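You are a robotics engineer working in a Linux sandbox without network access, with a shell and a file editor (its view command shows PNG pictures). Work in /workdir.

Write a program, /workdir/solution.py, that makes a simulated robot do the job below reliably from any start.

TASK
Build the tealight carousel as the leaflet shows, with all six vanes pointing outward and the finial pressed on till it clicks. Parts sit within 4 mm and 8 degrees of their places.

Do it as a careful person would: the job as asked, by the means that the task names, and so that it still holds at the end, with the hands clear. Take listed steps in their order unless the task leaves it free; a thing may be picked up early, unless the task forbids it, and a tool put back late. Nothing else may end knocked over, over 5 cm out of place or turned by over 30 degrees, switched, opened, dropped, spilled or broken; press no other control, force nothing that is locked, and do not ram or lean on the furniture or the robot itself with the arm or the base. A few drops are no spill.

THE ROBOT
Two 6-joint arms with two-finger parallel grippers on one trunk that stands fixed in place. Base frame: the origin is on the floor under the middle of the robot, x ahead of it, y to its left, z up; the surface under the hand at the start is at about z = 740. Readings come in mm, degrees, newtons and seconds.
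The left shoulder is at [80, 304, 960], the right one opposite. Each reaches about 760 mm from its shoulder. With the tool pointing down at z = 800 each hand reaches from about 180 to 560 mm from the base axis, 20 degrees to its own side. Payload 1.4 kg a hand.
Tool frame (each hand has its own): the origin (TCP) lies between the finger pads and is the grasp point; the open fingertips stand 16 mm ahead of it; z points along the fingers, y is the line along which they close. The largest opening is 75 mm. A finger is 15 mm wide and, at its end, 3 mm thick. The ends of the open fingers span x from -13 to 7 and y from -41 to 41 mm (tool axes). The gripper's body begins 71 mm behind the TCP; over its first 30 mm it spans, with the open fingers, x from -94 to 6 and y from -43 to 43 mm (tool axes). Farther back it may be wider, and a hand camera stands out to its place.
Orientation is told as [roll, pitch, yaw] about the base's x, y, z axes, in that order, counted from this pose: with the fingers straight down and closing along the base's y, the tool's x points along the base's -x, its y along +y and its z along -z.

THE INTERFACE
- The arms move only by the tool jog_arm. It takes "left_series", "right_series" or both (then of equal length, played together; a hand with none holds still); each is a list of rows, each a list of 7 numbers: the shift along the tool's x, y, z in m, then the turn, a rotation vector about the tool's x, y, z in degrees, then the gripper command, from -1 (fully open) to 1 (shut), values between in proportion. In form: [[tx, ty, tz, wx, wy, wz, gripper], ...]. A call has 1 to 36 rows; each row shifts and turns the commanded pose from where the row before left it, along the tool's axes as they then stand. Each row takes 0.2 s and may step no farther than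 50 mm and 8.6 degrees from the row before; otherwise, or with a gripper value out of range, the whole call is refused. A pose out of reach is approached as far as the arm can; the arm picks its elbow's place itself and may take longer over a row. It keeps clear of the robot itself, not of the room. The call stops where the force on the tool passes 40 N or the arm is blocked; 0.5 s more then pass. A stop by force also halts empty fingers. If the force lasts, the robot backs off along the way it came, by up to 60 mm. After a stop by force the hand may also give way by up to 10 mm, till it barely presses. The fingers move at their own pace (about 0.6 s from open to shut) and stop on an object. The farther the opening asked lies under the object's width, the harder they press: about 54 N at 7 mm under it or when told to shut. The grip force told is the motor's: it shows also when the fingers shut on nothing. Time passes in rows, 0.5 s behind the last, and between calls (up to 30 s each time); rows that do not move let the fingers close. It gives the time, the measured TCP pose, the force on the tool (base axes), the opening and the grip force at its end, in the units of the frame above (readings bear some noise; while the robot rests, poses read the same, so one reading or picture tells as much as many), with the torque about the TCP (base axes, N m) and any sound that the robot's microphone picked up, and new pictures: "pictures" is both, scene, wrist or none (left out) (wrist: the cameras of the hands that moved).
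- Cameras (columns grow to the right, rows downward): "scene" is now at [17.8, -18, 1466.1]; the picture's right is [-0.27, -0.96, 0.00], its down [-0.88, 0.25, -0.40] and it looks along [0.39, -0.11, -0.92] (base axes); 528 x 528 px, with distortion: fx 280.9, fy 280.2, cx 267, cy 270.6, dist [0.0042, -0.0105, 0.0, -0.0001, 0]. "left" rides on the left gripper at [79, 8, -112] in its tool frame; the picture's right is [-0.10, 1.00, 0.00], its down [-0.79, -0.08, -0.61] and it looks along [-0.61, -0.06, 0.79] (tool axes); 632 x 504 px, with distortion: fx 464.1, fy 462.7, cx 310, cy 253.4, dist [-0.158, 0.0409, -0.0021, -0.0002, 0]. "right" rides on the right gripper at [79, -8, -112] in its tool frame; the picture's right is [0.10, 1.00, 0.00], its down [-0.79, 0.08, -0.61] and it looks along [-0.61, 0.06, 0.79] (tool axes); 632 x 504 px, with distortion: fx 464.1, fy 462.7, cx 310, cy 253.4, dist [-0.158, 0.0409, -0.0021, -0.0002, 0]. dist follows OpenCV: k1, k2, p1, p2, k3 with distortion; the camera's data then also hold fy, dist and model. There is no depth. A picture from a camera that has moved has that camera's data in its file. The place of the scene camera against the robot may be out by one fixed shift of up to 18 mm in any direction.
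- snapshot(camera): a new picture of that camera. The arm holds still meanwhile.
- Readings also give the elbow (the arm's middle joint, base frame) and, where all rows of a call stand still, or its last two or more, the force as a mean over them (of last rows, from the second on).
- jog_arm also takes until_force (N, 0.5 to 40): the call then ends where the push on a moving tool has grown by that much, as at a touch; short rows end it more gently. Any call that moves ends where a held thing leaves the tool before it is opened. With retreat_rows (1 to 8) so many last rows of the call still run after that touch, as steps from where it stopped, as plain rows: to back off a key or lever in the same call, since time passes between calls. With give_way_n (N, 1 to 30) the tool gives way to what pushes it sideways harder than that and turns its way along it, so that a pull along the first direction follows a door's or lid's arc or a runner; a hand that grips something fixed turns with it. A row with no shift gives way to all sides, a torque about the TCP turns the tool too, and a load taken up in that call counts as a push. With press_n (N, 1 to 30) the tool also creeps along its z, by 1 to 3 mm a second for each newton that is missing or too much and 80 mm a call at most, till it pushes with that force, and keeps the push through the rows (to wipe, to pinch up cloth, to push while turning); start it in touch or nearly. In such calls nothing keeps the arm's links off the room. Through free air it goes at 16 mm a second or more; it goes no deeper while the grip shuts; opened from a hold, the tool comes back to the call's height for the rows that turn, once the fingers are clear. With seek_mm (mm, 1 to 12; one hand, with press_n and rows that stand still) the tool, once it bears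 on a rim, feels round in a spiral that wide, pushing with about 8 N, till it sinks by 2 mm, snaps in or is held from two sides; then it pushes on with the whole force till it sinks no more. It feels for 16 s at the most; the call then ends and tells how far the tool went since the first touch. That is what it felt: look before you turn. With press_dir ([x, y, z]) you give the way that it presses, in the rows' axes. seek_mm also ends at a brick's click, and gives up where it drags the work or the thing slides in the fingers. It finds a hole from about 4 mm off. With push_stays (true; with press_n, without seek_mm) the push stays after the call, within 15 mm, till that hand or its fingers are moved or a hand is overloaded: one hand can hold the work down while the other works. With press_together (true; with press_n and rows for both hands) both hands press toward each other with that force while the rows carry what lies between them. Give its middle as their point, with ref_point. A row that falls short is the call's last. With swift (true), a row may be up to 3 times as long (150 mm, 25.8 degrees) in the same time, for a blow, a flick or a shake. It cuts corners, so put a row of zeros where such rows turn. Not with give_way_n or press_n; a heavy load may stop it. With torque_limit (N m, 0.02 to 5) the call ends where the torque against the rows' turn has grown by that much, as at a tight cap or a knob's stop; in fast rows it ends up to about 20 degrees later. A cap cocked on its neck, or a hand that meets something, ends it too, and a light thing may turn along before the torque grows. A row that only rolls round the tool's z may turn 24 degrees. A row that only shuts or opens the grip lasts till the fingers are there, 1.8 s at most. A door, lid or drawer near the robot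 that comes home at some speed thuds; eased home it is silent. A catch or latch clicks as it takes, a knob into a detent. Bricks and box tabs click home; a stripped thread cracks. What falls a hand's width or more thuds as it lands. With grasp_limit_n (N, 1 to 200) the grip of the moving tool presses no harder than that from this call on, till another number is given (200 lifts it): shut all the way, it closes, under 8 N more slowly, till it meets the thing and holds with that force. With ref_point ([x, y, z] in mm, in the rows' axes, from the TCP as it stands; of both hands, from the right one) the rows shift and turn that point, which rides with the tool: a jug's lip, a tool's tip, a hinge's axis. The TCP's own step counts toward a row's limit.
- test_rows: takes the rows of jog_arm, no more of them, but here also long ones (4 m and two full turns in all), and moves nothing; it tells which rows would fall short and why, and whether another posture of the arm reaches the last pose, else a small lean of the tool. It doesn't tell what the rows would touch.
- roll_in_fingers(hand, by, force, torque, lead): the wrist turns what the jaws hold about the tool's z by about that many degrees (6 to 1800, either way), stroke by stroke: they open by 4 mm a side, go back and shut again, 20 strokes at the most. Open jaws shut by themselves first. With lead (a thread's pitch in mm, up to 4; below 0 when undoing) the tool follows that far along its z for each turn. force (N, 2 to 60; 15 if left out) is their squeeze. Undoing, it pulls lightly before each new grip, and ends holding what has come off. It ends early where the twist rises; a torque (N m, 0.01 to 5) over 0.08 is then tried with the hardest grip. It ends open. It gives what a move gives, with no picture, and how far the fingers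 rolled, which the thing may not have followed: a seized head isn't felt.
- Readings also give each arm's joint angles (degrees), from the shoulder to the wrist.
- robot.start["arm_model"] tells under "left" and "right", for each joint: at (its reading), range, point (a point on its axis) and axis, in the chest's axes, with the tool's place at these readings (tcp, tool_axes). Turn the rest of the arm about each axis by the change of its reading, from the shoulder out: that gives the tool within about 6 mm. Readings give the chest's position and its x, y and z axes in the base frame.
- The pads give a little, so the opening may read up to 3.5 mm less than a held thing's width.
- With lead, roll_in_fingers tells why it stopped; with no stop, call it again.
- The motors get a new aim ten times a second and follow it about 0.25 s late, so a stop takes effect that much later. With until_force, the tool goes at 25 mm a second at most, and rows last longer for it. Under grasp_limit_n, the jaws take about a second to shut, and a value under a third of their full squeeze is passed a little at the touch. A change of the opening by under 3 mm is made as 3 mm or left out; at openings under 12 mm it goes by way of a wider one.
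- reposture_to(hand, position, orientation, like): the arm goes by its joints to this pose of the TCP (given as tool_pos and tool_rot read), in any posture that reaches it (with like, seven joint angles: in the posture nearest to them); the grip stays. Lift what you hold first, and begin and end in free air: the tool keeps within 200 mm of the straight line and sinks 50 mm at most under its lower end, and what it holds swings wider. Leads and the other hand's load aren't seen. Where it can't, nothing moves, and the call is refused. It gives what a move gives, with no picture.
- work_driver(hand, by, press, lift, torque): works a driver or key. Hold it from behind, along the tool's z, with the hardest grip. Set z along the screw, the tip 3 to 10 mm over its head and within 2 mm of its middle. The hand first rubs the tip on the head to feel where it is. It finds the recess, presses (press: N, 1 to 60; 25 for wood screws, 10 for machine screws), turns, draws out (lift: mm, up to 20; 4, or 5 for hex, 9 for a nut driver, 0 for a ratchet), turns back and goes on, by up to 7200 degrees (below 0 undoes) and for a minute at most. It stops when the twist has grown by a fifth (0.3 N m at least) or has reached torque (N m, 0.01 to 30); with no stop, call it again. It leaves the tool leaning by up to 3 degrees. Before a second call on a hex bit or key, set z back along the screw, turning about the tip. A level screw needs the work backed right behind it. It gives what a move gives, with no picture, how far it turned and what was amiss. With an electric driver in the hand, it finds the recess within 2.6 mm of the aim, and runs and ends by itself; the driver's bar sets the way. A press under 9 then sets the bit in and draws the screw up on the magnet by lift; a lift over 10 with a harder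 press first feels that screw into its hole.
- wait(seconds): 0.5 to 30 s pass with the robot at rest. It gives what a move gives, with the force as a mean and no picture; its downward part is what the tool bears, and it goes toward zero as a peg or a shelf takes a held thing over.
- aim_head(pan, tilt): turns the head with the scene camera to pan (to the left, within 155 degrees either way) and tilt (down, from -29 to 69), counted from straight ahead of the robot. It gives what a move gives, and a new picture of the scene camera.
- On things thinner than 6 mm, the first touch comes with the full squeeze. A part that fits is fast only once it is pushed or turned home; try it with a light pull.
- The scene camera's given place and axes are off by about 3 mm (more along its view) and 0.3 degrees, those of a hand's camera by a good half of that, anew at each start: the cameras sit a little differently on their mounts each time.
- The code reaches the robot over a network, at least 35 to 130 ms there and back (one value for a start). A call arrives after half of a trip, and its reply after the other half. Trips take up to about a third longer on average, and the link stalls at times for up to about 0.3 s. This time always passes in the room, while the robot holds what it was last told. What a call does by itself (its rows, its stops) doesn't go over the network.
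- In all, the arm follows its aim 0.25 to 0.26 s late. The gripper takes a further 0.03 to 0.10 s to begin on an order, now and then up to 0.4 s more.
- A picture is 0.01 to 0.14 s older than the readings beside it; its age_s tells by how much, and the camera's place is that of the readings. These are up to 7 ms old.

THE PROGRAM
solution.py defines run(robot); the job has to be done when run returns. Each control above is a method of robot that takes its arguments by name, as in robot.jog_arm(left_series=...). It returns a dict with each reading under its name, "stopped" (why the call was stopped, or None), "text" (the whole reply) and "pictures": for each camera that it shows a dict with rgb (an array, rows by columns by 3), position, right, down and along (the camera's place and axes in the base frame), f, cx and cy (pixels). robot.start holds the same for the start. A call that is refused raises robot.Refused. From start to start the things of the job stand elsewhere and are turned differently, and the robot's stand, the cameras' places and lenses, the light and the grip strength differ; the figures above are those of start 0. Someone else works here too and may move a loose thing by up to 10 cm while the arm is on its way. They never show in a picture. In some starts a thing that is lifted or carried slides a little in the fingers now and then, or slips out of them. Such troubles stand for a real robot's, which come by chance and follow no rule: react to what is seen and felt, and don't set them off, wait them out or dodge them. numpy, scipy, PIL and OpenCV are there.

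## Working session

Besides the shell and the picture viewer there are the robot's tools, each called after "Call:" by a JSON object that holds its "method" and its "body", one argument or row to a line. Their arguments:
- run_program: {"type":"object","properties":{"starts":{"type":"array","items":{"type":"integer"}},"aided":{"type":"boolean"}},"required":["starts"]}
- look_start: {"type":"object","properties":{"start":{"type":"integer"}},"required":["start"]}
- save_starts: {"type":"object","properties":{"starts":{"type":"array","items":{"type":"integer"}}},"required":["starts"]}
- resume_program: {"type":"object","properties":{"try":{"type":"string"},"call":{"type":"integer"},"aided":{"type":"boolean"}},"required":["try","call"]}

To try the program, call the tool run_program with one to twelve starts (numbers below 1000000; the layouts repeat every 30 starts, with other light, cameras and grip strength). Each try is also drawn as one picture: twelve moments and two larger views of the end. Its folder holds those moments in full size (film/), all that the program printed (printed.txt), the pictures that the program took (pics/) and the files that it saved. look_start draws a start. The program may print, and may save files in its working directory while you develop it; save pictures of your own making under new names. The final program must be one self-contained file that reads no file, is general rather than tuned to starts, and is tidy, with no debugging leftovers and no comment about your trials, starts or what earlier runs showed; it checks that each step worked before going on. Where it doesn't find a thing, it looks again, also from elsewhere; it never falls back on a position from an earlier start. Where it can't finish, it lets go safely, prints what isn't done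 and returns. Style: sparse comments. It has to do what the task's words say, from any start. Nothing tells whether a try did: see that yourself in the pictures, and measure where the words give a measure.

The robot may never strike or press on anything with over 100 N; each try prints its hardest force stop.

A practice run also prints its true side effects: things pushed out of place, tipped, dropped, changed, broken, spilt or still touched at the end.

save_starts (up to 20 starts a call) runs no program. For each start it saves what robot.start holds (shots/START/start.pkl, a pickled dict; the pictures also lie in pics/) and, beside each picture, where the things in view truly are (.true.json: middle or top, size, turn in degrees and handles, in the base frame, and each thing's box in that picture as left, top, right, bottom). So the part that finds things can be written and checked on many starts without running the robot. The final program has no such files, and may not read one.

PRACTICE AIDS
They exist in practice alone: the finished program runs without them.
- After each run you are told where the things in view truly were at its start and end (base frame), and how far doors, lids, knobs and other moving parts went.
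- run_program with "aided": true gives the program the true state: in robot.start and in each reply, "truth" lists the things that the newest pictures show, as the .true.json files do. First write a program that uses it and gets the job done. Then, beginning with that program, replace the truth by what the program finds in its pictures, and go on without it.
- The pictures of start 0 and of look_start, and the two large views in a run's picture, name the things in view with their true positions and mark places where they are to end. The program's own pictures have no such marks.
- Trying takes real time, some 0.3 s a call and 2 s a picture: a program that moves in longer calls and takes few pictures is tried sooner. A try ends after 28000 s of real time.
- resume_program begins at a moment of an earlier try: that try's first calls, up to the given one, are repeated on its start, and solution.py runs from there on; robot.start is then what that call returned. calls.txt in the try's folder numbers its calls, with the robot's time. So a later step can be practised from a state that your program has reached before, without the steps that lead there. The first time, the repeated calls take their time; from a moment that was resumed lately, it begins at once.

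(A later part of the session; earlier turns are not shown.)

```bash
cd /workdir && cat src/arm.py; cat src/shapes.py
```

```text
# How far the command has to lead each joint, rising and falling, before the joint follows.
LEAD_UP = np.array([0.42, 1.15, 0.62, 0.9, 0.7, 0.85])
LEAD_DOWN = np.array([0.42, 1.6, 1.1, 0.9, 0.7, 0.85])
# Millimetres that a degree of each joint is worth at the hand.
LEVER = np.array([7.0, 7.0, 6.0, 4.5, 4.0, 3.0])
STIFFNESS = np.array([80, 80, 80, 10, 10, 10])  # N m per radian
WIDE_OPEN = 75.0


class Trouble(Exception):
    pass


def lead(way):
    return (LEAD_UP - LEAD_DOWN) / 2 + way * (LEAD_UP + LEAD_DOWN) / 2


class Arm:
    """One arm: its readings, the command that it trails, and how far off its camera has found the readings."""

    def __init__(self, robot, side):
        self.robot, self.side = robot, side
        self.chain = Chain(robot.start, side)
        self.aim = self.chain.ik(self.chain.home)
        self.grip = -1.0
        self.held = self.partner = None
        self.snapped, self.way, self.berth = False, np.ones(6), 19.0
        self.offsets, self.error, self.seen_at = np.zeros(6), np.eye(4), None
        self.take(robot.start)
        self.calibrate(Picture(robot.start["pictures"][side]))

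    def take(self, reply):
        self.read = read_pose(reply, self.side)
        self.q = self.chain.ik(self.read)
        self.opening = float(reply[self.side + "_opening"])
        self.force = np.array(reply[self.side + "_wrist_force"], float)  # dev

    def calibrate(self, picture):
        """Places the camera on the hand by the outline of the fingers."""
        self.mount = inv(self.read) @ picture.read
        fit = Fit()
        fit.add("hand", np.eye(4), hand_shape(self.opening, self.side))
        fit.shapes["hand"].balls = np.zeros((0, 4))
        fit.add("camera", self.mount, spread=(1.6, 1.6, 1.6, 0.17, 0.17, 0.17))
        fit.view(picture, "camera", np.eye(4))
        if fit.search().solve().match("hand")[0] > 0.65:
            self.mount = fit.poses["camera"]

    @property
    def pose(self):
        return self.hand(self.q)

    def hand(self, q):
        """Where the hand truly is at these joint readings."""
        return self.chain.fk(q + self.offsets) @ self.error

    def settle(self, T):
        """Takes the hand's true pose, and lays its offset from the readings on the joints as far as that is plausible."""
        weights = np.repeat([0.33, 80], 3)
        moved = inv(self.read) @ self.chain.fk(self.q + np.eye(6))
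        J = np.array([twist(step) * weights for step in moved]).T
        self.offsets = np.linalg.solve(J.T @ J + np.diag([0.25] * 3 + [0.11] * 3), J.T @ (twist(inv(self.read) @ T) * weights))
        self.error = inv(self.chain.fk(self.q + self.offsets)) @ T

    @property
    def eye(self):
        return apply(self.pose, self.mount[:3, 3])

    def doubt(self):
        moved = 100 if self.seen_at is None else np.abs(self.q - self.seen_at).max()
        return [min(0.6 + 0.15 * moved, 5)] * 3 + [min(0.2 + 0.05 * moved, 3 if self.seen_at is None else 1.3)] * 3

    def joints_for(self, T):
        return self.chain.ik(T @ inv(self.error)) - self.offsets

    def camera_gap(self, q):
        """How much nearer to its trunk the robot would let the camera come, for each posture."""
        return trunk_gap((self.chain.frames(q)[0] @ self.mount)[:, :3, 3]) - 50

    def load(self):
        """Points of the held part in the tool frame."""
        return None if self.held is None else apply(self.held.local, self.held.kind.sparse)

    def balls(self, q, opening=None, load=None):
        """Centres and radii of balls that fill arm, hand and load, for each posture; five make up the upper arm."""
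        T, joints = self.chain.frames(q + self.offsets)
        T = T @ self.error
        own = hand_balls(self.opening if opening is None else opening)
        if load is not None:
            own = np.vstack([own, np.c_[load, np.ones(len(load))]])
        links = [np.linspace(joints[:, k], joints[:, k + 1], 5, endpoint=False, axis=1) for k in (0, 1)]
        centres = own[:, :3] @ T[:, :3, :3].transpose(0, 2, 1) + T[:, None, :3, 3]
        return np.concatenate([*links, joints[:, 2:], centres], 1), np.r_[np.full(12, 46.0), own[:, 3]]

    def send(self, aims, **options):
        """Commands a series of postures, one to a row."""
        rows = []
        for aim in np.clip(aims, self.chain.low + 0.5, self.chain.high - 0.5):
            step = twist(inv(self.chain.fk(self.aim)) @ self.chain.fk(aim))
            count = int(max(np.linalg.norm(step[:3]) / 44, np.linalg.norm(step[3:]) / 0.135)) + 1
            stations = self.chain.fk(np.linspace(self.aim, aim, count + 1))
            steps = [twist(inv(a) @ b) for a, b in zip(stations, stations[1:])]
            rows += [[*map(float, s[:3] / 1000), *map(float, np.degrees(s[3:])), self.grip] for s in steps]
            self.aim = np.array(aim)
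        for first in range(0, len(rows), 36):
            reply = self.robot.jog_arm(**{self.side + "_series": rows[first:first + 36]}, **options)
            for arm in (self, self.partner):
                arm.take(reply)
            self.snapped |= "heard" in reply["text"] and ("snap" in reply["text"] or "click" in reply["text"])
            if reply["stopped"] or "out of reach" in reply["text"]:
                self.aim = self.q + lead(0)
                self.berth += 10 * ("the other arm" in reply["text"])
                raise Trouble(f"the {self.side} arm was stopped: {reply['stopped'] or 'out of reach'}")
            if self.held and not self.holds(self.held):
                raise Trouble(f"the {self.held.kind.name} has left the fingers")

    def holds(self, part):
        return self.opening > GRIPS[part.kind].width - 5.5

    def leading(self, path, pace):
        """Aims along a path of postures at so many mm a row, each joint led by its friction."""
        aims = []
        for a, b in zip(path, path[1:]):
            length = np.linalg.norm((b - a) * LEVER)
            way = np.clip((b - a) / 0.3, -1, 1)
            if not aims:
                aims.append(a + lead(0.7 * way))
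            count = int(length / pace + (1 if length < 2 * pace else 2))
            share = np.arange(1, count + 1) / count
            share = share if count < 4 else share - 0.12 * np.sin(2 * np.pi * share)
            aims += [a + s * (b - a) + lead(way) for s in share]
        return aims

    def rest_at(self, aims, goal):
        """Plays the aims, then takes the lead off so that the joints don't creep on."""
        self.send(aims + [aims[-1], goal + lead(0)])

    def follow(self, path, pace=30.0, free=True):
        path = np.vstack([self.q, path])
        self.rest_at(self.leading(path, pace), path[-1])
        if free:
            self.resync(0.7 * (np.abs(path[-1] - path[-2]) > 1.5))

    def resync(self, trust):
        """Corrects the tracked command by where the joints have come to rest in free air."""
        ahead = self.aim - self.q
        ahead += trust * (lead(0) - ahead)
        self.aim = self.q + np.clip(ahead, -LEAD_DOWN - 0.15, LEAD_UP + 0.15)

    def line(self, T, pace=12.0, free=True):
        """Moves the hand straight to a pose."""
        start = self.pose
        step = np.r_[T[:3, 3] - start[:3, 3], rotvec(start[:3, :3].T @ T[:3, :3])]
        count = int(np.linalg.norm(step[:3]) / 25) + 1
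        poses = [pose(start[:3, :3] @ rot(s * step[3:]), start[:3, 3] + s * step[:3]) for s in np.arange(1, count + 1) / count]
        self.follow(self.joints_for(np.array(poses)), pace, free)

    def approach(self, T, back, point=(0, 0, 0), again=False, beyond=0.0):
        """Backs off and ramps slowly to a pose or a share beyond; all joints slide, so each trails by a repeatable way."""
        goal, top = self.joints_for(np.array([T, back]))
        if self.chain.margin(goal) < -2:
            raise Trouble(f"the {self.side} arm can't reach so far")
        ways = self.way[None] if again else 1 - 2 * (np.arange(64)[:, None] >> np.arange(6) & 1)
        ways = np.where((goal - top) * ways > (-0.8 if again else -0.4), ways, -ways)
        starts = goal - ways * np.maximum((goal - top) * ways, 1.0)
        strays = (self.hand(starts) @ np.r_[point, 1])[:, :3] - apply(back, point)
        best = np.argmin(np.linalg.norm(strays, axis=1) - strays[:, 2])
        start, self.way = starts[best], ways[best]
        top = np.where((goal - top) * self.way < 0.4, goal, top)
        goal = goal + beyond * (goal - top)
        aims = self.leading([self.q, top], 10) + [start + lead(-self.way)] * 2
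        aims += [q + lead(self.way) for q in (*np.linspace(start, top, 3), *np.linspace(top, goal, 9)[1:])]
        self.rest_at(aims, goal)

    def reach(self, T, back, tolerance, point=(0, 0, 0), tries=4):
        """Brings a point of the hand to its place, approaching afresh until it is near enough; tells if the way is free."""
        for attempt in range(tries):
            self.approach(T, back, point, attempt > 0)
            miss = apply(T, point) - apply(self.pose, point)
            self.note('reach', miss)
            if attempt and miss[2] < -4.5:
                return False
            self.resync(0.6 if attempt else 0.9)
            if np.linalg.norm(miss) < tolerance:
                break
        return True

    def press(self, point, forces):
        """Pushes straight down with a point of the hand, harder and harder until something snaps home."""
        start = self.q.copy()
        for force in forces:
            heights = (self.chain.fk(self.q + np.r_[np.zeros((1, 6)), 0.01 * np.eye(6)]) @ np.r_[point, 1])[:, 2]
            levers = (heights[1:] - heights[0]) / math.radians(0.01) / 1000
            aim = start + lead(0) - np.degrees(force * levers / STIFFNESS)
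            self.send([*np.linspace(self.aim, aim, 4)[1:], aim, aim])
            self.note('press', force, self.force, self.q - start)
            if self.snapped:
                break
        self.send(np.linspace(self.aim, start + lead(0), 5)[1:])
        return self.snapped

    def note(self, *args):
        pass

    def fingers(self, opening, **options):
        self.grip = float(np.clip(1 - 2 * opening / WIDE_OPEN, -1, 1))
        self.send([self.aim] * 2, **options)

    def picture(self):
        reply = self.robot.snapshot(camera=self.side)
        return Picture(reply["pictures"][self.side])
SLAB, RING_TOP = 22.0, 28.2
RINGS = [(x, y) for x in (66, -66) for y in (-56, 56)]
POST_SPAN, POST_LENGTH, TENON = 80.0, 168.0, 14.0
HOLE_FLOOR, SHOULDER, PIN_TOP = 8.0, 192.5, 238.0
BEAM_HEIGHT = POST_LENGTH - TENON
HUB_HEIGHT, SOCKET_RADIUS, SOCKET_TOP = 36.0, 36.0, 16.0


def base_shape():
    s = Shape(2.0)
    s.box((-95, 95), (-100, 100), (0, SLAB), WALNUT, "high side")
    for at in RINGS:
        s.circle(19.5, RING_TOP, at, DARKER)
        s.circle(22.5, RING_TOP, at, LIGHTER)
        for k in range(12):
            bar = rectangle((19.9, 21.7), (-5.6, 5.6), 0, 30 * k) + [*at, 0]
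            s.prism(bar + [0, 0, SLAB], bar + [0, 0, RING_TOP - 0.3], BRASS, "")
    s.circle(3.25, SLAB, cue=DARKER)
    for y in (-POST_SPAN, POST_SPAN):
        s.circle(4.2, SLAB, (0, y), DARKER)
    return s


def tealight_shape():
    s = Shape(1.0)
    s.turned([(19, 0), (19, 13)], rims=(0,))
    s.turned([(19, 13), (19, 16)], WHITE, flanks=False)
    s.circle(18.7, 16, cue=LIGHTER)
    return s


def turntable_shape():
    s = Shape()
    s.turned([(2, 0), (3, 1.5), (3, 21.8)])
    s.turned([(46, 21.8), (46, 27)], WHITE, (0, 1))
    s.turned([(4.4, 27), (4.4, SHOULDER)], BEECH, (1,))
    s.turned([(2.85, SHOULDER), (2.85, PIN_TOP - 2), (1.85, PIN_TOP)], BRASS, (2,))
    for k in range(3):
        at = (rz(120 * k) @ [30, 0, 0])[:2]
        s.turned([(11.7, 33.7), (6.3, 47)], FIR, (0,), at)
        s.turned([(9.6, 47), (4, 62)], FIR, at=at)
        s.turned([(6.3, 62), (0.2, 78.4)], FIR, at=at)
    return s


def post_shape():
    s = Shape(1.0)
    body = [(8, TENON), (8, 29.5), (5.65, 34), (7.2, 40), (5.8, 46), (6.5, 58), (7.4, 71), (7.6, 84)]
    s.turned(body + [(r, POST_LENGTH - z) for r, z in body[-2::-1]], RED, (0, 14), cue=REDDER)
    tenon = [(3, 0), (4, 1.5), (4, TENON)]
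    s.turned(tenon, rims=(0,))
    s.turned([(r, POST_LENGTH - z) for r, z in tenon[::-1]], rims=(2,))
    return s


def beam_shape():
    s = Shape(2.0)
    s.box((-13, 13), (-96, 96), (0, 12), WALNUT)
    s.circle(5.2, 12, cue=DARKER)
    for y in (-POST_SPAN, POST_SPAN):
        s.circle(4.3, 12, (0, y), DARKER)
    return s


def hub_shape():
    s = Shape(1.0)
    s.turned([(11, 0), (11, HUB_HEIGHT)], WALNUT, (1,))
    s.circle(3.1, HUB_HEIGHT, cue=DARKER)
    for turn in range(0, 360, 60):
        s.box((SOCKET_RADIUS - 9, SOCKET_RADIUS + 9), (-9, 9), (0, SOCKET_TOP), WALNUT, turn=turn)
        s.outline(rectangle((SOCKET_RADIUS - 4.2, SOCKET_RADIUS + 4.2), (-4.2, 4.2), SOCKET_TOP, turn), DARKER)
        s.box((8, SOCKET_RADIUS - 8), (-5, 5), (2, 12.5), WALNUT, "high", turn)
    return s


def vane_shape():
    s = Shape(1.0)
    s.box((-6.6, 6.6), (-6.5, 6.5), (0, 18.2), BEECH)
    s.box((-4, 4), (-4, 4), (-14, 0), edges="side")
    s.prism(rectangle((-3, 3), (-3, 3), -15.6), rectangle((-4, 4), (-4, 4), -14), edges="low")
    half = [(5, 4.4), (66.1, 25.75), (75.85, 17.05)]
    rim = [(u, -w) for u, w in half] + [(79, 0)] + half[::-1]
    blade = pose(ry(0.6) @ rx(28.3), (0, 0, 10.7))
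    s.prism(*[apply(blade, [(u, w, z) for u, w in rim]) for z in (-1.3, 1.3)], BEECH, "low high")
    return s


def finial_shape():
    s = Shape(0.8)
    s.turned([(8.7, 0), (8.7, 12), (10, 16.4), (8, 23), (0.3, 31.5)], RED, (0,), cue=REDDER)
    return s


def hand_shape(opening, side):
    """Fingers and gripper body in the tool frame, with the edges that the hand's own camera sees."""
    s = Shape(1.0)
    levels = [(16.2, 6.6, -5, 2.3), (1.2, 7.4, -18.3, 4.1), (-12.3, 8.1, -26.8, 5.8), (-46.8, 10, -48.6, 18), (-63.9, 10.9, -59.5, 18.5)]
    for sign in (-1, 1):
        slices = np.array([[(x, sign * (opening / 2 + y), z) for x, y in ((front, 0), (back, 0), (back, thick), (front, thick))]
                           for z, back, front, thick in levels])
        s.solid(np.vstack(slices[:3]))
        s.solid(np.vstack(slices[2:]))
        for a, b in (((0, 0), (0, 1)), ((0, 0), (1, 0)), ((1, 0), (2, 0)), ((0, 2), (2, 2)), ((2, 2), (3, 2))):
            s.line(slices[a], slices[b])
        if (sign > 0) == (side == "right"):
            s.line(slices[4, 1], slices[4, 2])
        else:
            s.line((10, sign * (opening / 2 - 23), -65.5), (10, sign * (opening / 2 - 2), -65.5))
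    s.box((-94, 10), (-opening / 2 - 22, opening / 2 + 22), (-76, -65.6), edges="")
    s.box((-94, 8), (-45, 45), (-100, -71), edges="")
    s.box((-79, -9), (-35, 35), (-200, -100), edges="")
    return s


def hand_balls(opening):
    """Balls (centre, radius) that fill the hand and its camera."""
    balls = [(79, 0, -112, 30), (45, 0, -118, 12), (15, 0, -125, 14), (-44, 0, -125, 40)]
    for z, thick in ((14, 2.5), (9, 3.2), (3, 4), (-4, 5), (-12, 6), (-22, 9.5), (-34, 14), (-48, 18)):
        back, front = 7 - thick / 2, thick / 2 - 7 + 0.68 * (z - 16)
        for x in np.linspace(front, back, int((back - front) / (thick + 2)) + 2):
            balls += [(x, sign * (opening + thick) / 2, z, thick / 2 + 0.5) for sign in (-1, 1)]
    wide = max(35, opening / 2 + 10)
    balls += [(x, y, -77, 13) for x in np.linspace(-84, 0, 7) for y in np.linspace(-wide, wide, 7)]
    return np.array(balls, float)


def cup_shape(radius, bore):
    s = Shape(1.0)
    s.turned([(radius, -3), (radius, 13.9)], BEECH, (0, 1))
    s.circle(bore, 13.9, cue=DARKER)
    return s


def stand_shape():
    s = Shape(1.0)
    s.box((-12.1, 12.1), (-12.1, 12.1), (-18, 0), BEECH)
    s.outline(rectangle((-4.25, 4.25), (-4.25, 4.25), 0), DARKER)
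    return s


def risers_shape():
    s = Shape(1.0)
    for y in (-50, 50):
        s.box((-25, 25), (y - 5, y + 5), (-10, 0), BEECH)
    return s


def holder_kind(shape):
    return Kind("holder", shape, [BEECH], 0, 0)


class Kind:
    """A sort of part: its shape, its symmetry about the upright, its slack in its seat, and how it stands or lies."""

    def __init__(self, name, shape, paints, count, period, slack=None, lift=0.0, holder=None, droop=0.0, sway=0.3, lying=()):
        self.name, self.shape, self.count, self.period, self.slack = name, shape, count, period, slack
        self.holder, self.sway, self.paint = holder, sway, paints[0]
        self.skin = shape.skin
        self.sparse = self.skin[np.unique(np.round(self.skin / 9), axis=0, return_index=True)[1]]
        self.standing = pose(ry(droop), (0, 0, lift))
        rests = [(self.standing, period)] + [(pose(R, (0, 0, -(self.skin @ R[2]).min())), 360) for R in lying]
        self.rests = [(T, turn, {paint: self.paint_probes(paint, T) for paint in paints}) for T, turn in rests]

    def paint_probes(self, paint, T, count=70):
        """Points just inside the solids of one paint, and points beside them, with the part at this pose."""
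        random = np.random.default_rng(0)
        own = np.array([p == paint for p in self.shape.paints])
        near = self.skin[np.abs(self.shape.distances(self.skin)[own].min(0)) < 0.5]
        pts = near[random.integers(len(near), size=3000)]
        inside, beside = pts + random.normal(0, 1, pts.shape), apply(T, pts + random.normal(0, 6, pts.shape))
        aside = cKDTree(apply(T, near)[:, :2]).query(beside[:, :2])[0]
        return apply(T, inside[self.shape.distances(inside)[own].min(0) < -0.5][:count]), beside[(aside > 4) & (aside < 10)][:count]


BASE = Kind("base", base_shape(), [WALNUT, BRASS], 1, 180, sway=0.1)
TURNTABLE = Kind("turntable", turntable_shape(), [WHITE, FIR], 1, 120, (0.3, 0.3, 0.3, 2.2, 2.2, 15), 3,
                 holder_kind(cup_shape(18, 3.1)), sway=1.2,
                 lying=[ry(tip) @ rz(roll) for tip in (101.7, 26.4) for roll in (0, 40, 80)])
HUB = Kind("hub", hub_shape(), [WALNUT], 1, 60, (0.3, 0.3, 1, 0.8, 0.8, 12))
BEAM = Kind("beam", beam_shape(), [WALNUT], 1, 180, (6, 6, 1, 0.6, 2, 3), 10, holder_kind(risers_shape()),
            lying=[ry(30), ry(60), ry(90)])
POST = Kind("post", post_shape(), [RED], 2, 0, (0.5, 0.5, 1, 2.2, 2.2, 1), 3, holder_kind(cup_shape(14, 4.2)), sway=1.0,
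            lying=[ry(90)])
TEALIGHT = Kind("tealight", tealight_shape(), [WHITE], 4, 0, (1, 1, 1.8, 1.8, 1.8, 1))
VANE = Kind("vane", vane_shape(), [BEECH], 6, 360, (0.5, 0.5, 1.8, 2, 4, 3), 18, holder_kind(stand_shape()), droop=2.6, sway=0.8)
FINIAL = Kind("finial", finial_shape(), [RED], 1, 0, (0.4, 0.4, 1.8, 1.5, 1.5, 1), lying=[ry(85.5)])
KINDS = [BASE, TURNTABLE, HUB, BEAM, POST, TEALIGHT, VANE, FINIAL]
FRAME = (TURNTABLE, POST, BEAM, HUB)
MISTAKEN_FOR = {FINIAL: POST}
```

```bash
cd /workdir && cat src/bench.py
```

```text
class Part:
    """A part on the bench, in a hand or in its seat: its pose is kept against whatever carries it."""

    def __init__(self, kind, T, fallen=False):
        self.kind, self.shape = kind, kind.shape
        self.holder = kind.holder.shape if kind.holder and not fallen else None
        self.attach(None, T, fallen)

    def attach(self, parent, local, fallen=False):
        self.parent, self.home, self.fallen = parent, local[:3, 3], fallen
        self.local = self.rest = local

    @property
    def pose(self):
        return self.local if self.parent is None else self.parent.pose @ self.local

    @property
    def seated(self):
        return isinstance(self.parent, Part)

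    @property
    def held(self):
        return isinstance(self.parent, Arm)

    @property
    def loose(self):
        return self.parent is None and self.kind.slack is not None

    @property
    def depth(self):
        return 1 + self.parent.depth if self.seated else 0

    @property
    def wobbly(self):
        """Whether the part stands in the frame, which leans as a whole at the least touch."""
        return self.seated and self.kind is not TEALIGHT

    @property
    def askew(self):
        """Whether a seated part sits high or aslant."""
        return self.local[2, 3] - self.home[2] > 2.3 or tilt(self.local) > 6.5

    @property
    def leeway(self):
        """How far the part may have got from its place once it was touched, in mm and degrees; in a hand, z is plumb."""
        if self.held:
            return 0.5, 0.6, 4, 1.8, 6, 3.5
        if self.fallen:
            return 8, 8, 8, 7, 7, 10
        return self.kind.slack if self.seated else (7, 7, 0.6, 1.5, 1.5, 10)

    @property
    def play(self):
        """How far it may be from its place otherwise."""
        if self.held:
            return 0.2, 0.15, 0.5, 0.4, 0.9, 0.4
        if self.seated:
            return np.maximum(0.2 * np.array(self.kind.slack), 0.25)
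        return (1.5,) * 6 if self.fallen else (1.5, 1.5, 0.4, self.kind.sway, self.kind.sway, 1.5)

    def guesses(self):
        """Other poses, against its carrier, that the part may have taken."""
        if self.held:
            slid = [shift(*-drop * self.parent.pose[2, :3]) @ self.local for drop in (7, 14, 21)]
            return slid + [pose(ry(angle)) @ self.local for angle in (-12, 12, -24, 24)]
        if self.seated and self.kind in (TURNTABLE, HUB):
            return [self.local @ spin(way * angle) for angle in range(20, 181 if self.kind is HUB else 61, 20) for way in (1, -1)]
        return [self.local @ shift(z=height) for height in (5, 10)] if self.seated else []

    def moved(self, local, aside):
        """Takes a measured pose, and expects it next time as far as the part is free to move; a hand's own camera,
        without a view from aside, can't tell how far away its load is."""
        free = self.held | (np.array(self.leeway) >= 2)
        if aside or not self.held or np.abs(twist(inv(self.rest) @ local) * [1, 1, 1, 60, 60, 60]).max() > 2:
            self.rest = nudged(self.rest, free * twist(inv(self.rest) @ local))
        self.local = local


class Bench:
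    """What is known of the parts and the hands, kept up to date from the hand cameras."""

    def __init__(self, arms):
        self.arms = arms
        self.parts, self.sightings = [], []
        self.height, self.lost_at, self.dropped = 745.0, None, set()
        self.axes, self.extent = np.eye(4), np.array([(0, -900, 0), (900, 900, 0)])

    def all(self, kind):
        return [part for part in self.parts if part.kind is kind]

    @property
    def base(self):
        return self.all(BASE)[0]

    @property
    def facing(self):
        """The heading of the base's side that points away from the robot."""
        return wrap(heading(self.base.pose), 180)

    def frame_parts(self):
        return [part for part in self.parts if part.seated and part.kind in FRAME]

    def missing(self):
        return [kind for kind in KINDS if len(self.all(kind)) < kind.count]

    def part_from_holder(self, part):
        """Makes a part's holder a thing of its own, which stays where it is."""
        if part.holder:
            part.holder = None
            self.parts.append(Part(part.kind.holder, shift(*part.pose[:3, 3]) @ spin(heading(part.pose))))

    def lose(self, part):
        self.lost_at = part.pose[:3, 3]
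        self.parts.remove(part)
        if part.fallen or not part.loose:
            self.dropped.add(part.kind)
        if part.held:
            part.parent.held = None

    def solids(self, but=()):
        return [(part.pose, shape) for part in self.parts for shape in (part.shape, part.holder) if shape and part not in but]

    def hidden(self, arm, hand, points):
        """Which points are out of sight from one arm's camera with the hand at this pose."""
        other, eye = arm.partner, apply(hand, arm.mount[:3, 3])
        bodies = self.solids() + [(hand, hand_shape(WIDE_OPEN, arm.side)), (other.pose, hand_shape(other.opening, other.side))]
        return np.any([shape.hides(apply(inv(T), eye), apply(inv(T), points)) for T, shape in bodies], axis=0)

    def headroom(self, points):
        """The gap to the bench and the robot's trunk; beside the parts counts as cluttered, behind them as walled."""
        x, y, _ = np.moveaxis(apply(inv(self.axes), points), -1, 0)
        low, high = self.extent
        aside = np.maximum(low[1] - y, y - high[1])
        above = points[..., 2] - self.height
        return np.min([above, np.maximum(70 - aside, above - 120), high[0] + 65 - x, trunk_gap(points) - 6], axis=0)

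    def measure_area(self):
        self.axes = spin(self.facing)
        points = np.vstack([apply(inv(self.axes) @ part.pose, part.kind.sparse) for part in self.parts])
        self.extent = points.min(0), points.max(0)

    def regauge(self, arm):
        """Notes where a hand has found itself, then shifts and turns the map to suit all such readings."""
        self.sightings.append((arm.read, arm.pose))
        read, seen = np.array(self.sightings).transpose(1, 0, 2, 3)
        a, b = ((T[:, :3, 3] - T[:, :3, 3].mean(0)) @ [1, 1j, 0] for T in (read, seen))
        turns = np.radians([heading(r @ inv(s)) for r, s in self.sightings])
        R = rz(np.angle(np.sum(a * b.conj() + 130 ** 2 * np.exp(1j * turns)), deg=True))
        G = pose(R, read[:, :3, 3].mean(0) - R @ seen[:, :3, 3].mean(0))
        self.sightings = [(r, G @ s) for r, s in self.sightings]
        self.height += G[2, 3]
        for part in self.parts:
            part.local, part.rest = G @ part.local, G @ part.rest
        for other in self.arms:
            if other.seen_at is not None:
                other.settle(G @ other.pose)

    def model(self, pictures, spreads, astray=()):
        fit = Fit()
        for arm in self.arms:
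            fit.add(arm, arm.pose, spread=(7, 7, 7, 2.5, 2.5, 2.5) if arm in astray else arm.doubt() if arm in pictures else None)
            fit.block(arm, hand_shape(arm.opening, arm.side), 1.0 if arm in pictures else 6.0)
        for arm, picture in pictures.items():
            fit.view(picture, arm, arm.mount)
        for part in sorted(self.parts, key=lambda part: part.depth):
            spread = spreads.get(part, part.play)
            fit.add(part, part.pose, part.shape, spread, part.parent, part.rest)
            if part.held:
                fit.ties.pop()
                x, _, z = -part.parent.pose[2, :3]
                pinch = pose(ry(math.degrees(math.atan2(x, z))), (0, 0, 8))
                fit.tie(part.parent, part, inv(part.rest) @ pinch, spread, pinch)
            if part.holder:
                fit.block(part, part.holder, -0.1)
        for beam in (part for part in self.all(BEAM) if part.seated):
            for rod in (part for part in self.all(POST) + self.all(TURNTABLE) if part.seated):
                hole = inv(beam.pose) @ rod.pose @ shift(z=BEAM_HEIGHT)
                hole[:3, 3] = 0, POST_SPAN * round(hole[1, 3] / POST_SPAN), 0
                fit.tie(rod, beam, hole, (0.5, 0.5, 1, 90, 90, 90), shift(z=BEAM_HEIGHT))
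        return fit

    def look(self, arms, unsure=(), focus=(), pictures=None):
        """Locates hands and parts in fresh pictures; the unsure parts may have moved, those in focus must be found."""
        pictures = pictures or {arm: arm.picture() for arm in arms}
        wanted = [part for part in self.parts if part.held or part in focus or part in unsure]
        fits = [self.locate(pictures, unsure)]
        amiss = [part for part in wanted if self.missed(fits[0], part, 0.72)]
        astray = self.astray(fits[0])
        if amiss or astray:
            unsure = [*unsure, *amiss, *self.frame_parts()]
            fits.append(self.locate(pictures, unsure, astray))
            if len(pictures) > 1:
                fits.append(self.locate(pictures, unsure, astray, late=[arm for arm in pictures if arm.held]))
            fits.append(self.relocate(max(fits, key=Fit.merit), pictures, unsure))
        merits = [fit.merit() for fit in fits]
        merits[0] += 5 + 0.02 * abs(merits[0])
        fit = fits[np.argmax(merits)]
        for arm in self.arms:
            if arm.held and (self.missed(fit, arm.held, 0.6 if len(pictures) > 1 else 0.72) or arm in self.astray(fit, 0.5)):
                fit = self.guess(fit, pictures, arm.held, unsure)
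        self.absorb(fit)
        capped = self.all(POST) if any(beam.seated for beam in self.all(BEAM)) else []
        for part in sorted(wanted, key=lambda part: -part.depth):
            if not part.held and part not in capped and self.missed(fit, part, 0.6):
                fit = self.absorb(self.guess(fit, pictures, part))
        return fit

    def relocate(self, fit, pictures, unsure):
        """Starts afresh from where a fit has left the hands that are still astray, as long as that helps."""
        errors = {arm: (arm.offsets, arm.error) for arm in pictures}
        while self.astray(fit, 0.75):
            for arm in pictures:
                arm.settle(fit.poses[arm])
            other = self.locate(pictures, unsure, self.astray(fit, 0.75))
            if other.merit() < fit.merit() + 10:
                break
            fit = other
        for arm, error in errors.items():
            arm.offsets, arm.error = error
        return fit

    def guess(self, fit, pictures, part, unsure=()):
        """Tries other poses for a part that a fit has missed, and returns the best fit."""
        best = part.local
        for local in part.guesses():
            self.repose(part, local)
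            other = self.locate(pictures, [part, *unsure])
            gain, noise = other.merit() - fit.merit(), 8 + 0.03 * abs(fit.merit())
            if gain > noise or (gain > -noise and other.merit(part) > fit.merit(part) + 6 + 0.05 * fit.match(part)[1]):
                fit, best = other, local
        self.repose(part, best)
        return fit

    def repose(self, part, local):
        """Changes a part's pose; only the hub takes its riders along."""
        change = inv(part.local) @ local
        part.local, part.rest = local, part.rest @ change
        for rider in self.parts:
            if rider.parent is part and part.kind is TURNTABLE:
                rider.local, rider.rest = inv(change) @ rider.local, inv(change) @ rider.rest

    def locate(self, pictures, unsure, astray=(), late=()):
        """Fits the hands to the steady parts, then the other parts; the late hands are placed by their load first."""
        fit = self.model(pictures, {part: part.leeway for part in unsure}, astray)
        frame = self.frame_parts()
        groups = [[part for part in self.parts if part.wobbly]] if any(part in frame for part in unsure) else []
        groups += [[part] for part in self.parts if part.held or (part in unsure and part not in frame)]
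        standing = [part for part in self.parts if not part.held]
        known = [part for part in standing if not any(part in group for group in groups)]
        fit.muted = [(view, part) for view in fit.views if view[1] in late for part in standing]
        for view in fit.views:
            if view[1].doubt()[3] > 0.25 or view[1] in astray:
                fit.search(known, [view])
        for group in groups:
            fit.solve((3, 2.5), known).search(group)
            known = known + group
        if fit.muted:
            fit.solve()
            fit.muted = []
            fit.search(standing, [view for view in fit.views if view[1] in late])
        return fit.solve()

    def absorb(self, fit):
        sighted = [arm for arm in self.arms if self.sighted(fit, arm)]
        for arm in self.arms:
            if arm in sighted or (arm.partner in sighted and arm.held and self.found(fit, arm.held)):
                arm.settle(fit.poses[arm])
                arm.seen_at = arm.q
        found = [part for part in self.parts if self.found(fit, part) and (sighted or part.held)]
        for part in self.parts:
            if part in found or (part in self.frame_parts() and any(other.wobbly for other in found)):
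                local = fit.poses[part] if part.parent is None else inv(fit.poses[part.parent]) @ fit.poses[part]
                aside = [hits for (k, name), (hits, _) in fit.scores.items() if name is part and fit.views[k][1] is not part.parent]
                part.moved(local, sum(aside) > 10)
        return fit

    @staticmethod
    def sighting(fit, arm):
        """The share of the standing parts' edges that an arm's camera has found, and their number."""
        scores = [score for (k, part), score in fit.scores.items() if fit.views[k][1] is arm and not part.held]
        hits, count = np.sum([(0, 0)] + scores, axis=0)
        return hits / max(count, 1), count

    def astray(self, fit, least=0.65):
        """The arms whose pictures disagree with the map."""
        return [arm for _, arm, _ in fit.views if self.sighting(fit, arm)[0] < least and self.sighting(fit, arm)[1] > 30]

    def sighted(self, fit, arm):
        share, count = self.sighting(fit, arm)
        return share > 0.55 and share * count > 35

    @staticmethod
    def found(fit, part):
        share, count = fit.match(part)
        return share > 0.55 and count > 12 and fit.firmness(part) > 0.22

    @staticmethod
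    def missed(fit, part, least=0.4):
        share, count = fit.match(part)
        return count > 20 and (share < least or fit.firmness(part) < 0.4 * least)

    def discover(self, arm, picture, kinds=KINDS, near=None):
        """Adds the missing parts that a picture shows, anywhere or near a place."""
        for kind in kinds:
            if kind not in self.missing() or MISTAKEN_FOR.get(kind) in self.missing() or (kind is not BASE and not self.parts):
                continue
            fallen = kind in self.dropped
            parts = [Part(kind, T, fallen) for rest in (kind.rests if fallen else kind.rests[:1])
                     for T in self.propose(arm, picture, kind.paint, kind.count, *rest) if self.vacant(kind, T)]
            if fallen:
                parts.sort(key=lambda part: -self.trial(arm, picture, part).merit(part))
            for part in parts:
                if kind in self.missing() and self.vacant(kind, part.pose):
                    if near is None or math.dist(near, part.pose[:3, 3]) < 140:
                        self.confirm(arm, picture, part)

    def refind(self, fit):
        """Looks in the same pictures for the loose parts that a fit has missed."""
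        for picture, arm, _ in fit.views:
            for part in [part for part in self.parts if part.loose and self.missed(fit, part, 0.3) and self.sighted(fit, arm)]:
                self.part_from_holder(part)
                self.parts.remove(part)
                self.discover(arm, picture, [part.kind], part.pose[:3, 3])
                if part.kind in self.missing():
                    self.parts.append(part)

    def refind_base(self, arm, picture):
        """Looks for the base as for a new part, and shifts it there with all that stands on it; tells if it could."""
        base, known = self.base, self.parts
        self.parts = [part for part in known if part is not base and not part.seated]
        self.look([arm], pictures={arm: picture})
        self.discover(arm, picture, [BASE])
        found, self.parts = self.all(BASE), known
        if found:
            turn = wrap(heading(found[0].pose) - heading(base.pose), 180)
            base.attach(None, shift(*(found[0].pose - base.pose)[:2, 3]) @ base.pose @ spin(turn))
        return bool(found)

    def vacant(self, kind, T, overlap=0.15):
        pts = apply(T, kind.skin[::1 + len(kind.skin) // 150])
        others = [part for part in self.parts if part.kind is not kind.holder and not part.held]
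        return self.headroom(pts.mean(0) + [0, 0, 30]) > 0 and all(np.mean(part.shape.distances(apply(inv(part.pose), pts)).min(0) < 3) <= overlap for part in others)

    def open_pixels(self, arm, picture):
        """Where the picture shows neither a hand nor a known part."""
        back = inv(arm.pose @ arm.mount)
        bodies = self.solids() + [(other.pose, hand_shape(other.opening, other.side)) for other in self.arms]
        covered = np.max([picture.silhouette(back @ T, shape) for T, shape in bodies], axis=0)
        covered[int(0.83 * picture.height):] = 1
        return cv2.dilate(covered, np.ones((5, 5), np.uint8)) == 0

    def propose(self, arm, picture, paint, count, rest, period, probes):
        """Poses on the bench at which a part's paints would explain the picture, best first."""
        camera, shares, clear = arm.pose @ arm.mount, picture.paint_shares(), self.open_pixels(arm, picture)
        random = np.random.default_rng(0)
        probes = {own: [pts + [0, 0, self.height] for pts in pair] for own, pair in probes.items()}

        def score(places):
            turn = np.exp(1j * places[:, 2:])
            total, seen = 0, 0
            for own, pair in probes.items():
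                for pts, sign in zip(pair, (1, -1)):
                    flat = (pts[:, 0] + 1j * pts[:, 1]) * turn + places[:, :1] + 1j * places[:, 1:2]
                    uv, ok = picture.project(apply(inv(camera), np.stack([flat.real, flat.imag, pts[:, 2] + 0 * flat.real], -1)))
                    u, v = np.int32(uv.round() * ok[..., None]).transpose(2, 0, 1)
                    ok &= clear[v, u]
                    total = total + sign * ((shares[own][v, u] * ok).sum(1) + (sign < 0) * 2) / (ok.sum(1) + 3)
                    seen = seen + ok.mean(1)
            return total / len(probes) * np.clip(seen / len(probes) / 1.4, 0, 1)

        by_mat = cv2.blur(shares[MAT], (61, 61)) > 0.15
        v, u = np.nonzero((shares[paint] > 0.6) & clear & by_mat)
        if len(u) < 25:
            return []
        pick = random.integers(len(u), size=3000)
        rays = picture.rays(np.c_[u[pick], v[pick]]) @ camera[:3, :3].T
        anchors = probes[paint][0][random.integers(len(probes[paint][0]), size=len(pick))]
        hits = camera[:3, 3] + rays * ((anchors[:, 2] - camera[2, 3]) / np.minimum(rays[:, 2], -0.05))[:, None]
        turns = random.uniform(0, math.radians(period), len(pick))
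        flat = hits[:, 0] + 1j * hits[:, 1] - (anchors[:, 0] + 1j * anchors[:, 1]) * np.exp(1j * turns)
        places = np.c_[flat.real, flat.imag, turns]
        size = np.linalg.norm(probes[paint][0][:, :2], axis=1).max()
        for step in (8, 5, 3, 2, 1, 0):
            scores = score(places)
            order, best = np.argsort(-scores), []
            while len(order) and len(best) < (count + 4) * (4 if step > 4 else 1):
                best.append(order[0])
                apart = places[order] - places[order[0]]
                apart[:, 2] = 0.8 * size * wrap(apart[:, 2], math.radians(period or 1))
                order = order[np.linalg.norm(apart, axis=1) > (12 if step > 4 else 25)]
            leaders, scores = places[best], scores[best]
            jitter = random.normal(size=(1200, 3)) * step * np.array([1, 1, (period > 0) * 1.5 / size])
            places = np.vstack([leaders, leaders[random.integers(len(leaders), size=1200)] + jitter])
        return [pose(rz(math.degrees(turn)), (x, y, self.height)) @ rest for (x, y, turn), s in zip(leaders, scores) if s > 0.3]

    def trial(self, arm, picture, part):
        """Fits a proposed part to a picture, along with the known ones."""
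        if len(self.all(part.kind.holder)) + sum(other.holder is part.holder for other in self.parts) >= part.kind.count:
            part.holder = None
        spread = part.leeway if part.fallen else (8, 8, 0.5 if self.parts else 8, part.kind.sway, part.kind.sway, 7)
        self.parts.append(part)
        fit = self.model({arm: picture}, {part: spread})
        self.parts.pop()
        fit.tie(part, arm, inv(arm.pose) @ part.pose, (9, 9, 9, 9, 9, 9))
        fit.solve((2.5, 2), self.parts).search([part])
        fit.ties.pop()
        return fit.solve((5, 4, 3, 2.5, 2, 1.5))

    def confirm(self, arm, picture, part):
        """Keeps a proposed part if its edges and paints are there."""
        fit = self.trial(arm, picture, part)
        share, count = fit.match(part)
        back = inv(fit.camera(fit.views[0])) @ fit.poses[part]
        paint = part.kind.paint
        pixels = (picture.silhouette(back, part.shape, paint) > 0)
        shown = pixels & self.open_pixels(arm, picture)
        painted = picture.paint_shares()[paint][shown].sum() / max(shown.sum(), 1)
        good = self.found(fit, part) and fit.firmness(part) > 0.4 and min(painted, shown.sum() / (pixels.sum() + 1)) > 0.55
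        self.note(part, share, count, fit.firmness(part), painted, shown.sum() / max(pixels.sum(), 1), good)
        if good:
            if not self.parts:
                self.height = part.rest[2, 3] = fit.poses[part][2, 3]
            self.parts.append(part)
            self.absorb(fit)
            if part.fallen:
                self.ground(part, arm.eye)

    def ground(self, part, eye):
        """Brings a part that seems sunk in the bench nearer along the line of sight."""
        sight = eye - part.pose[:3, 3]
        sunk = max(self.height - apply(part.pose, part.kind.skin)[:, 2].min(), 0)
        part.local = part.rest = shift(*sight * sunk / sight[2]) @ part.local

    def note(self, *args):
        pass
```

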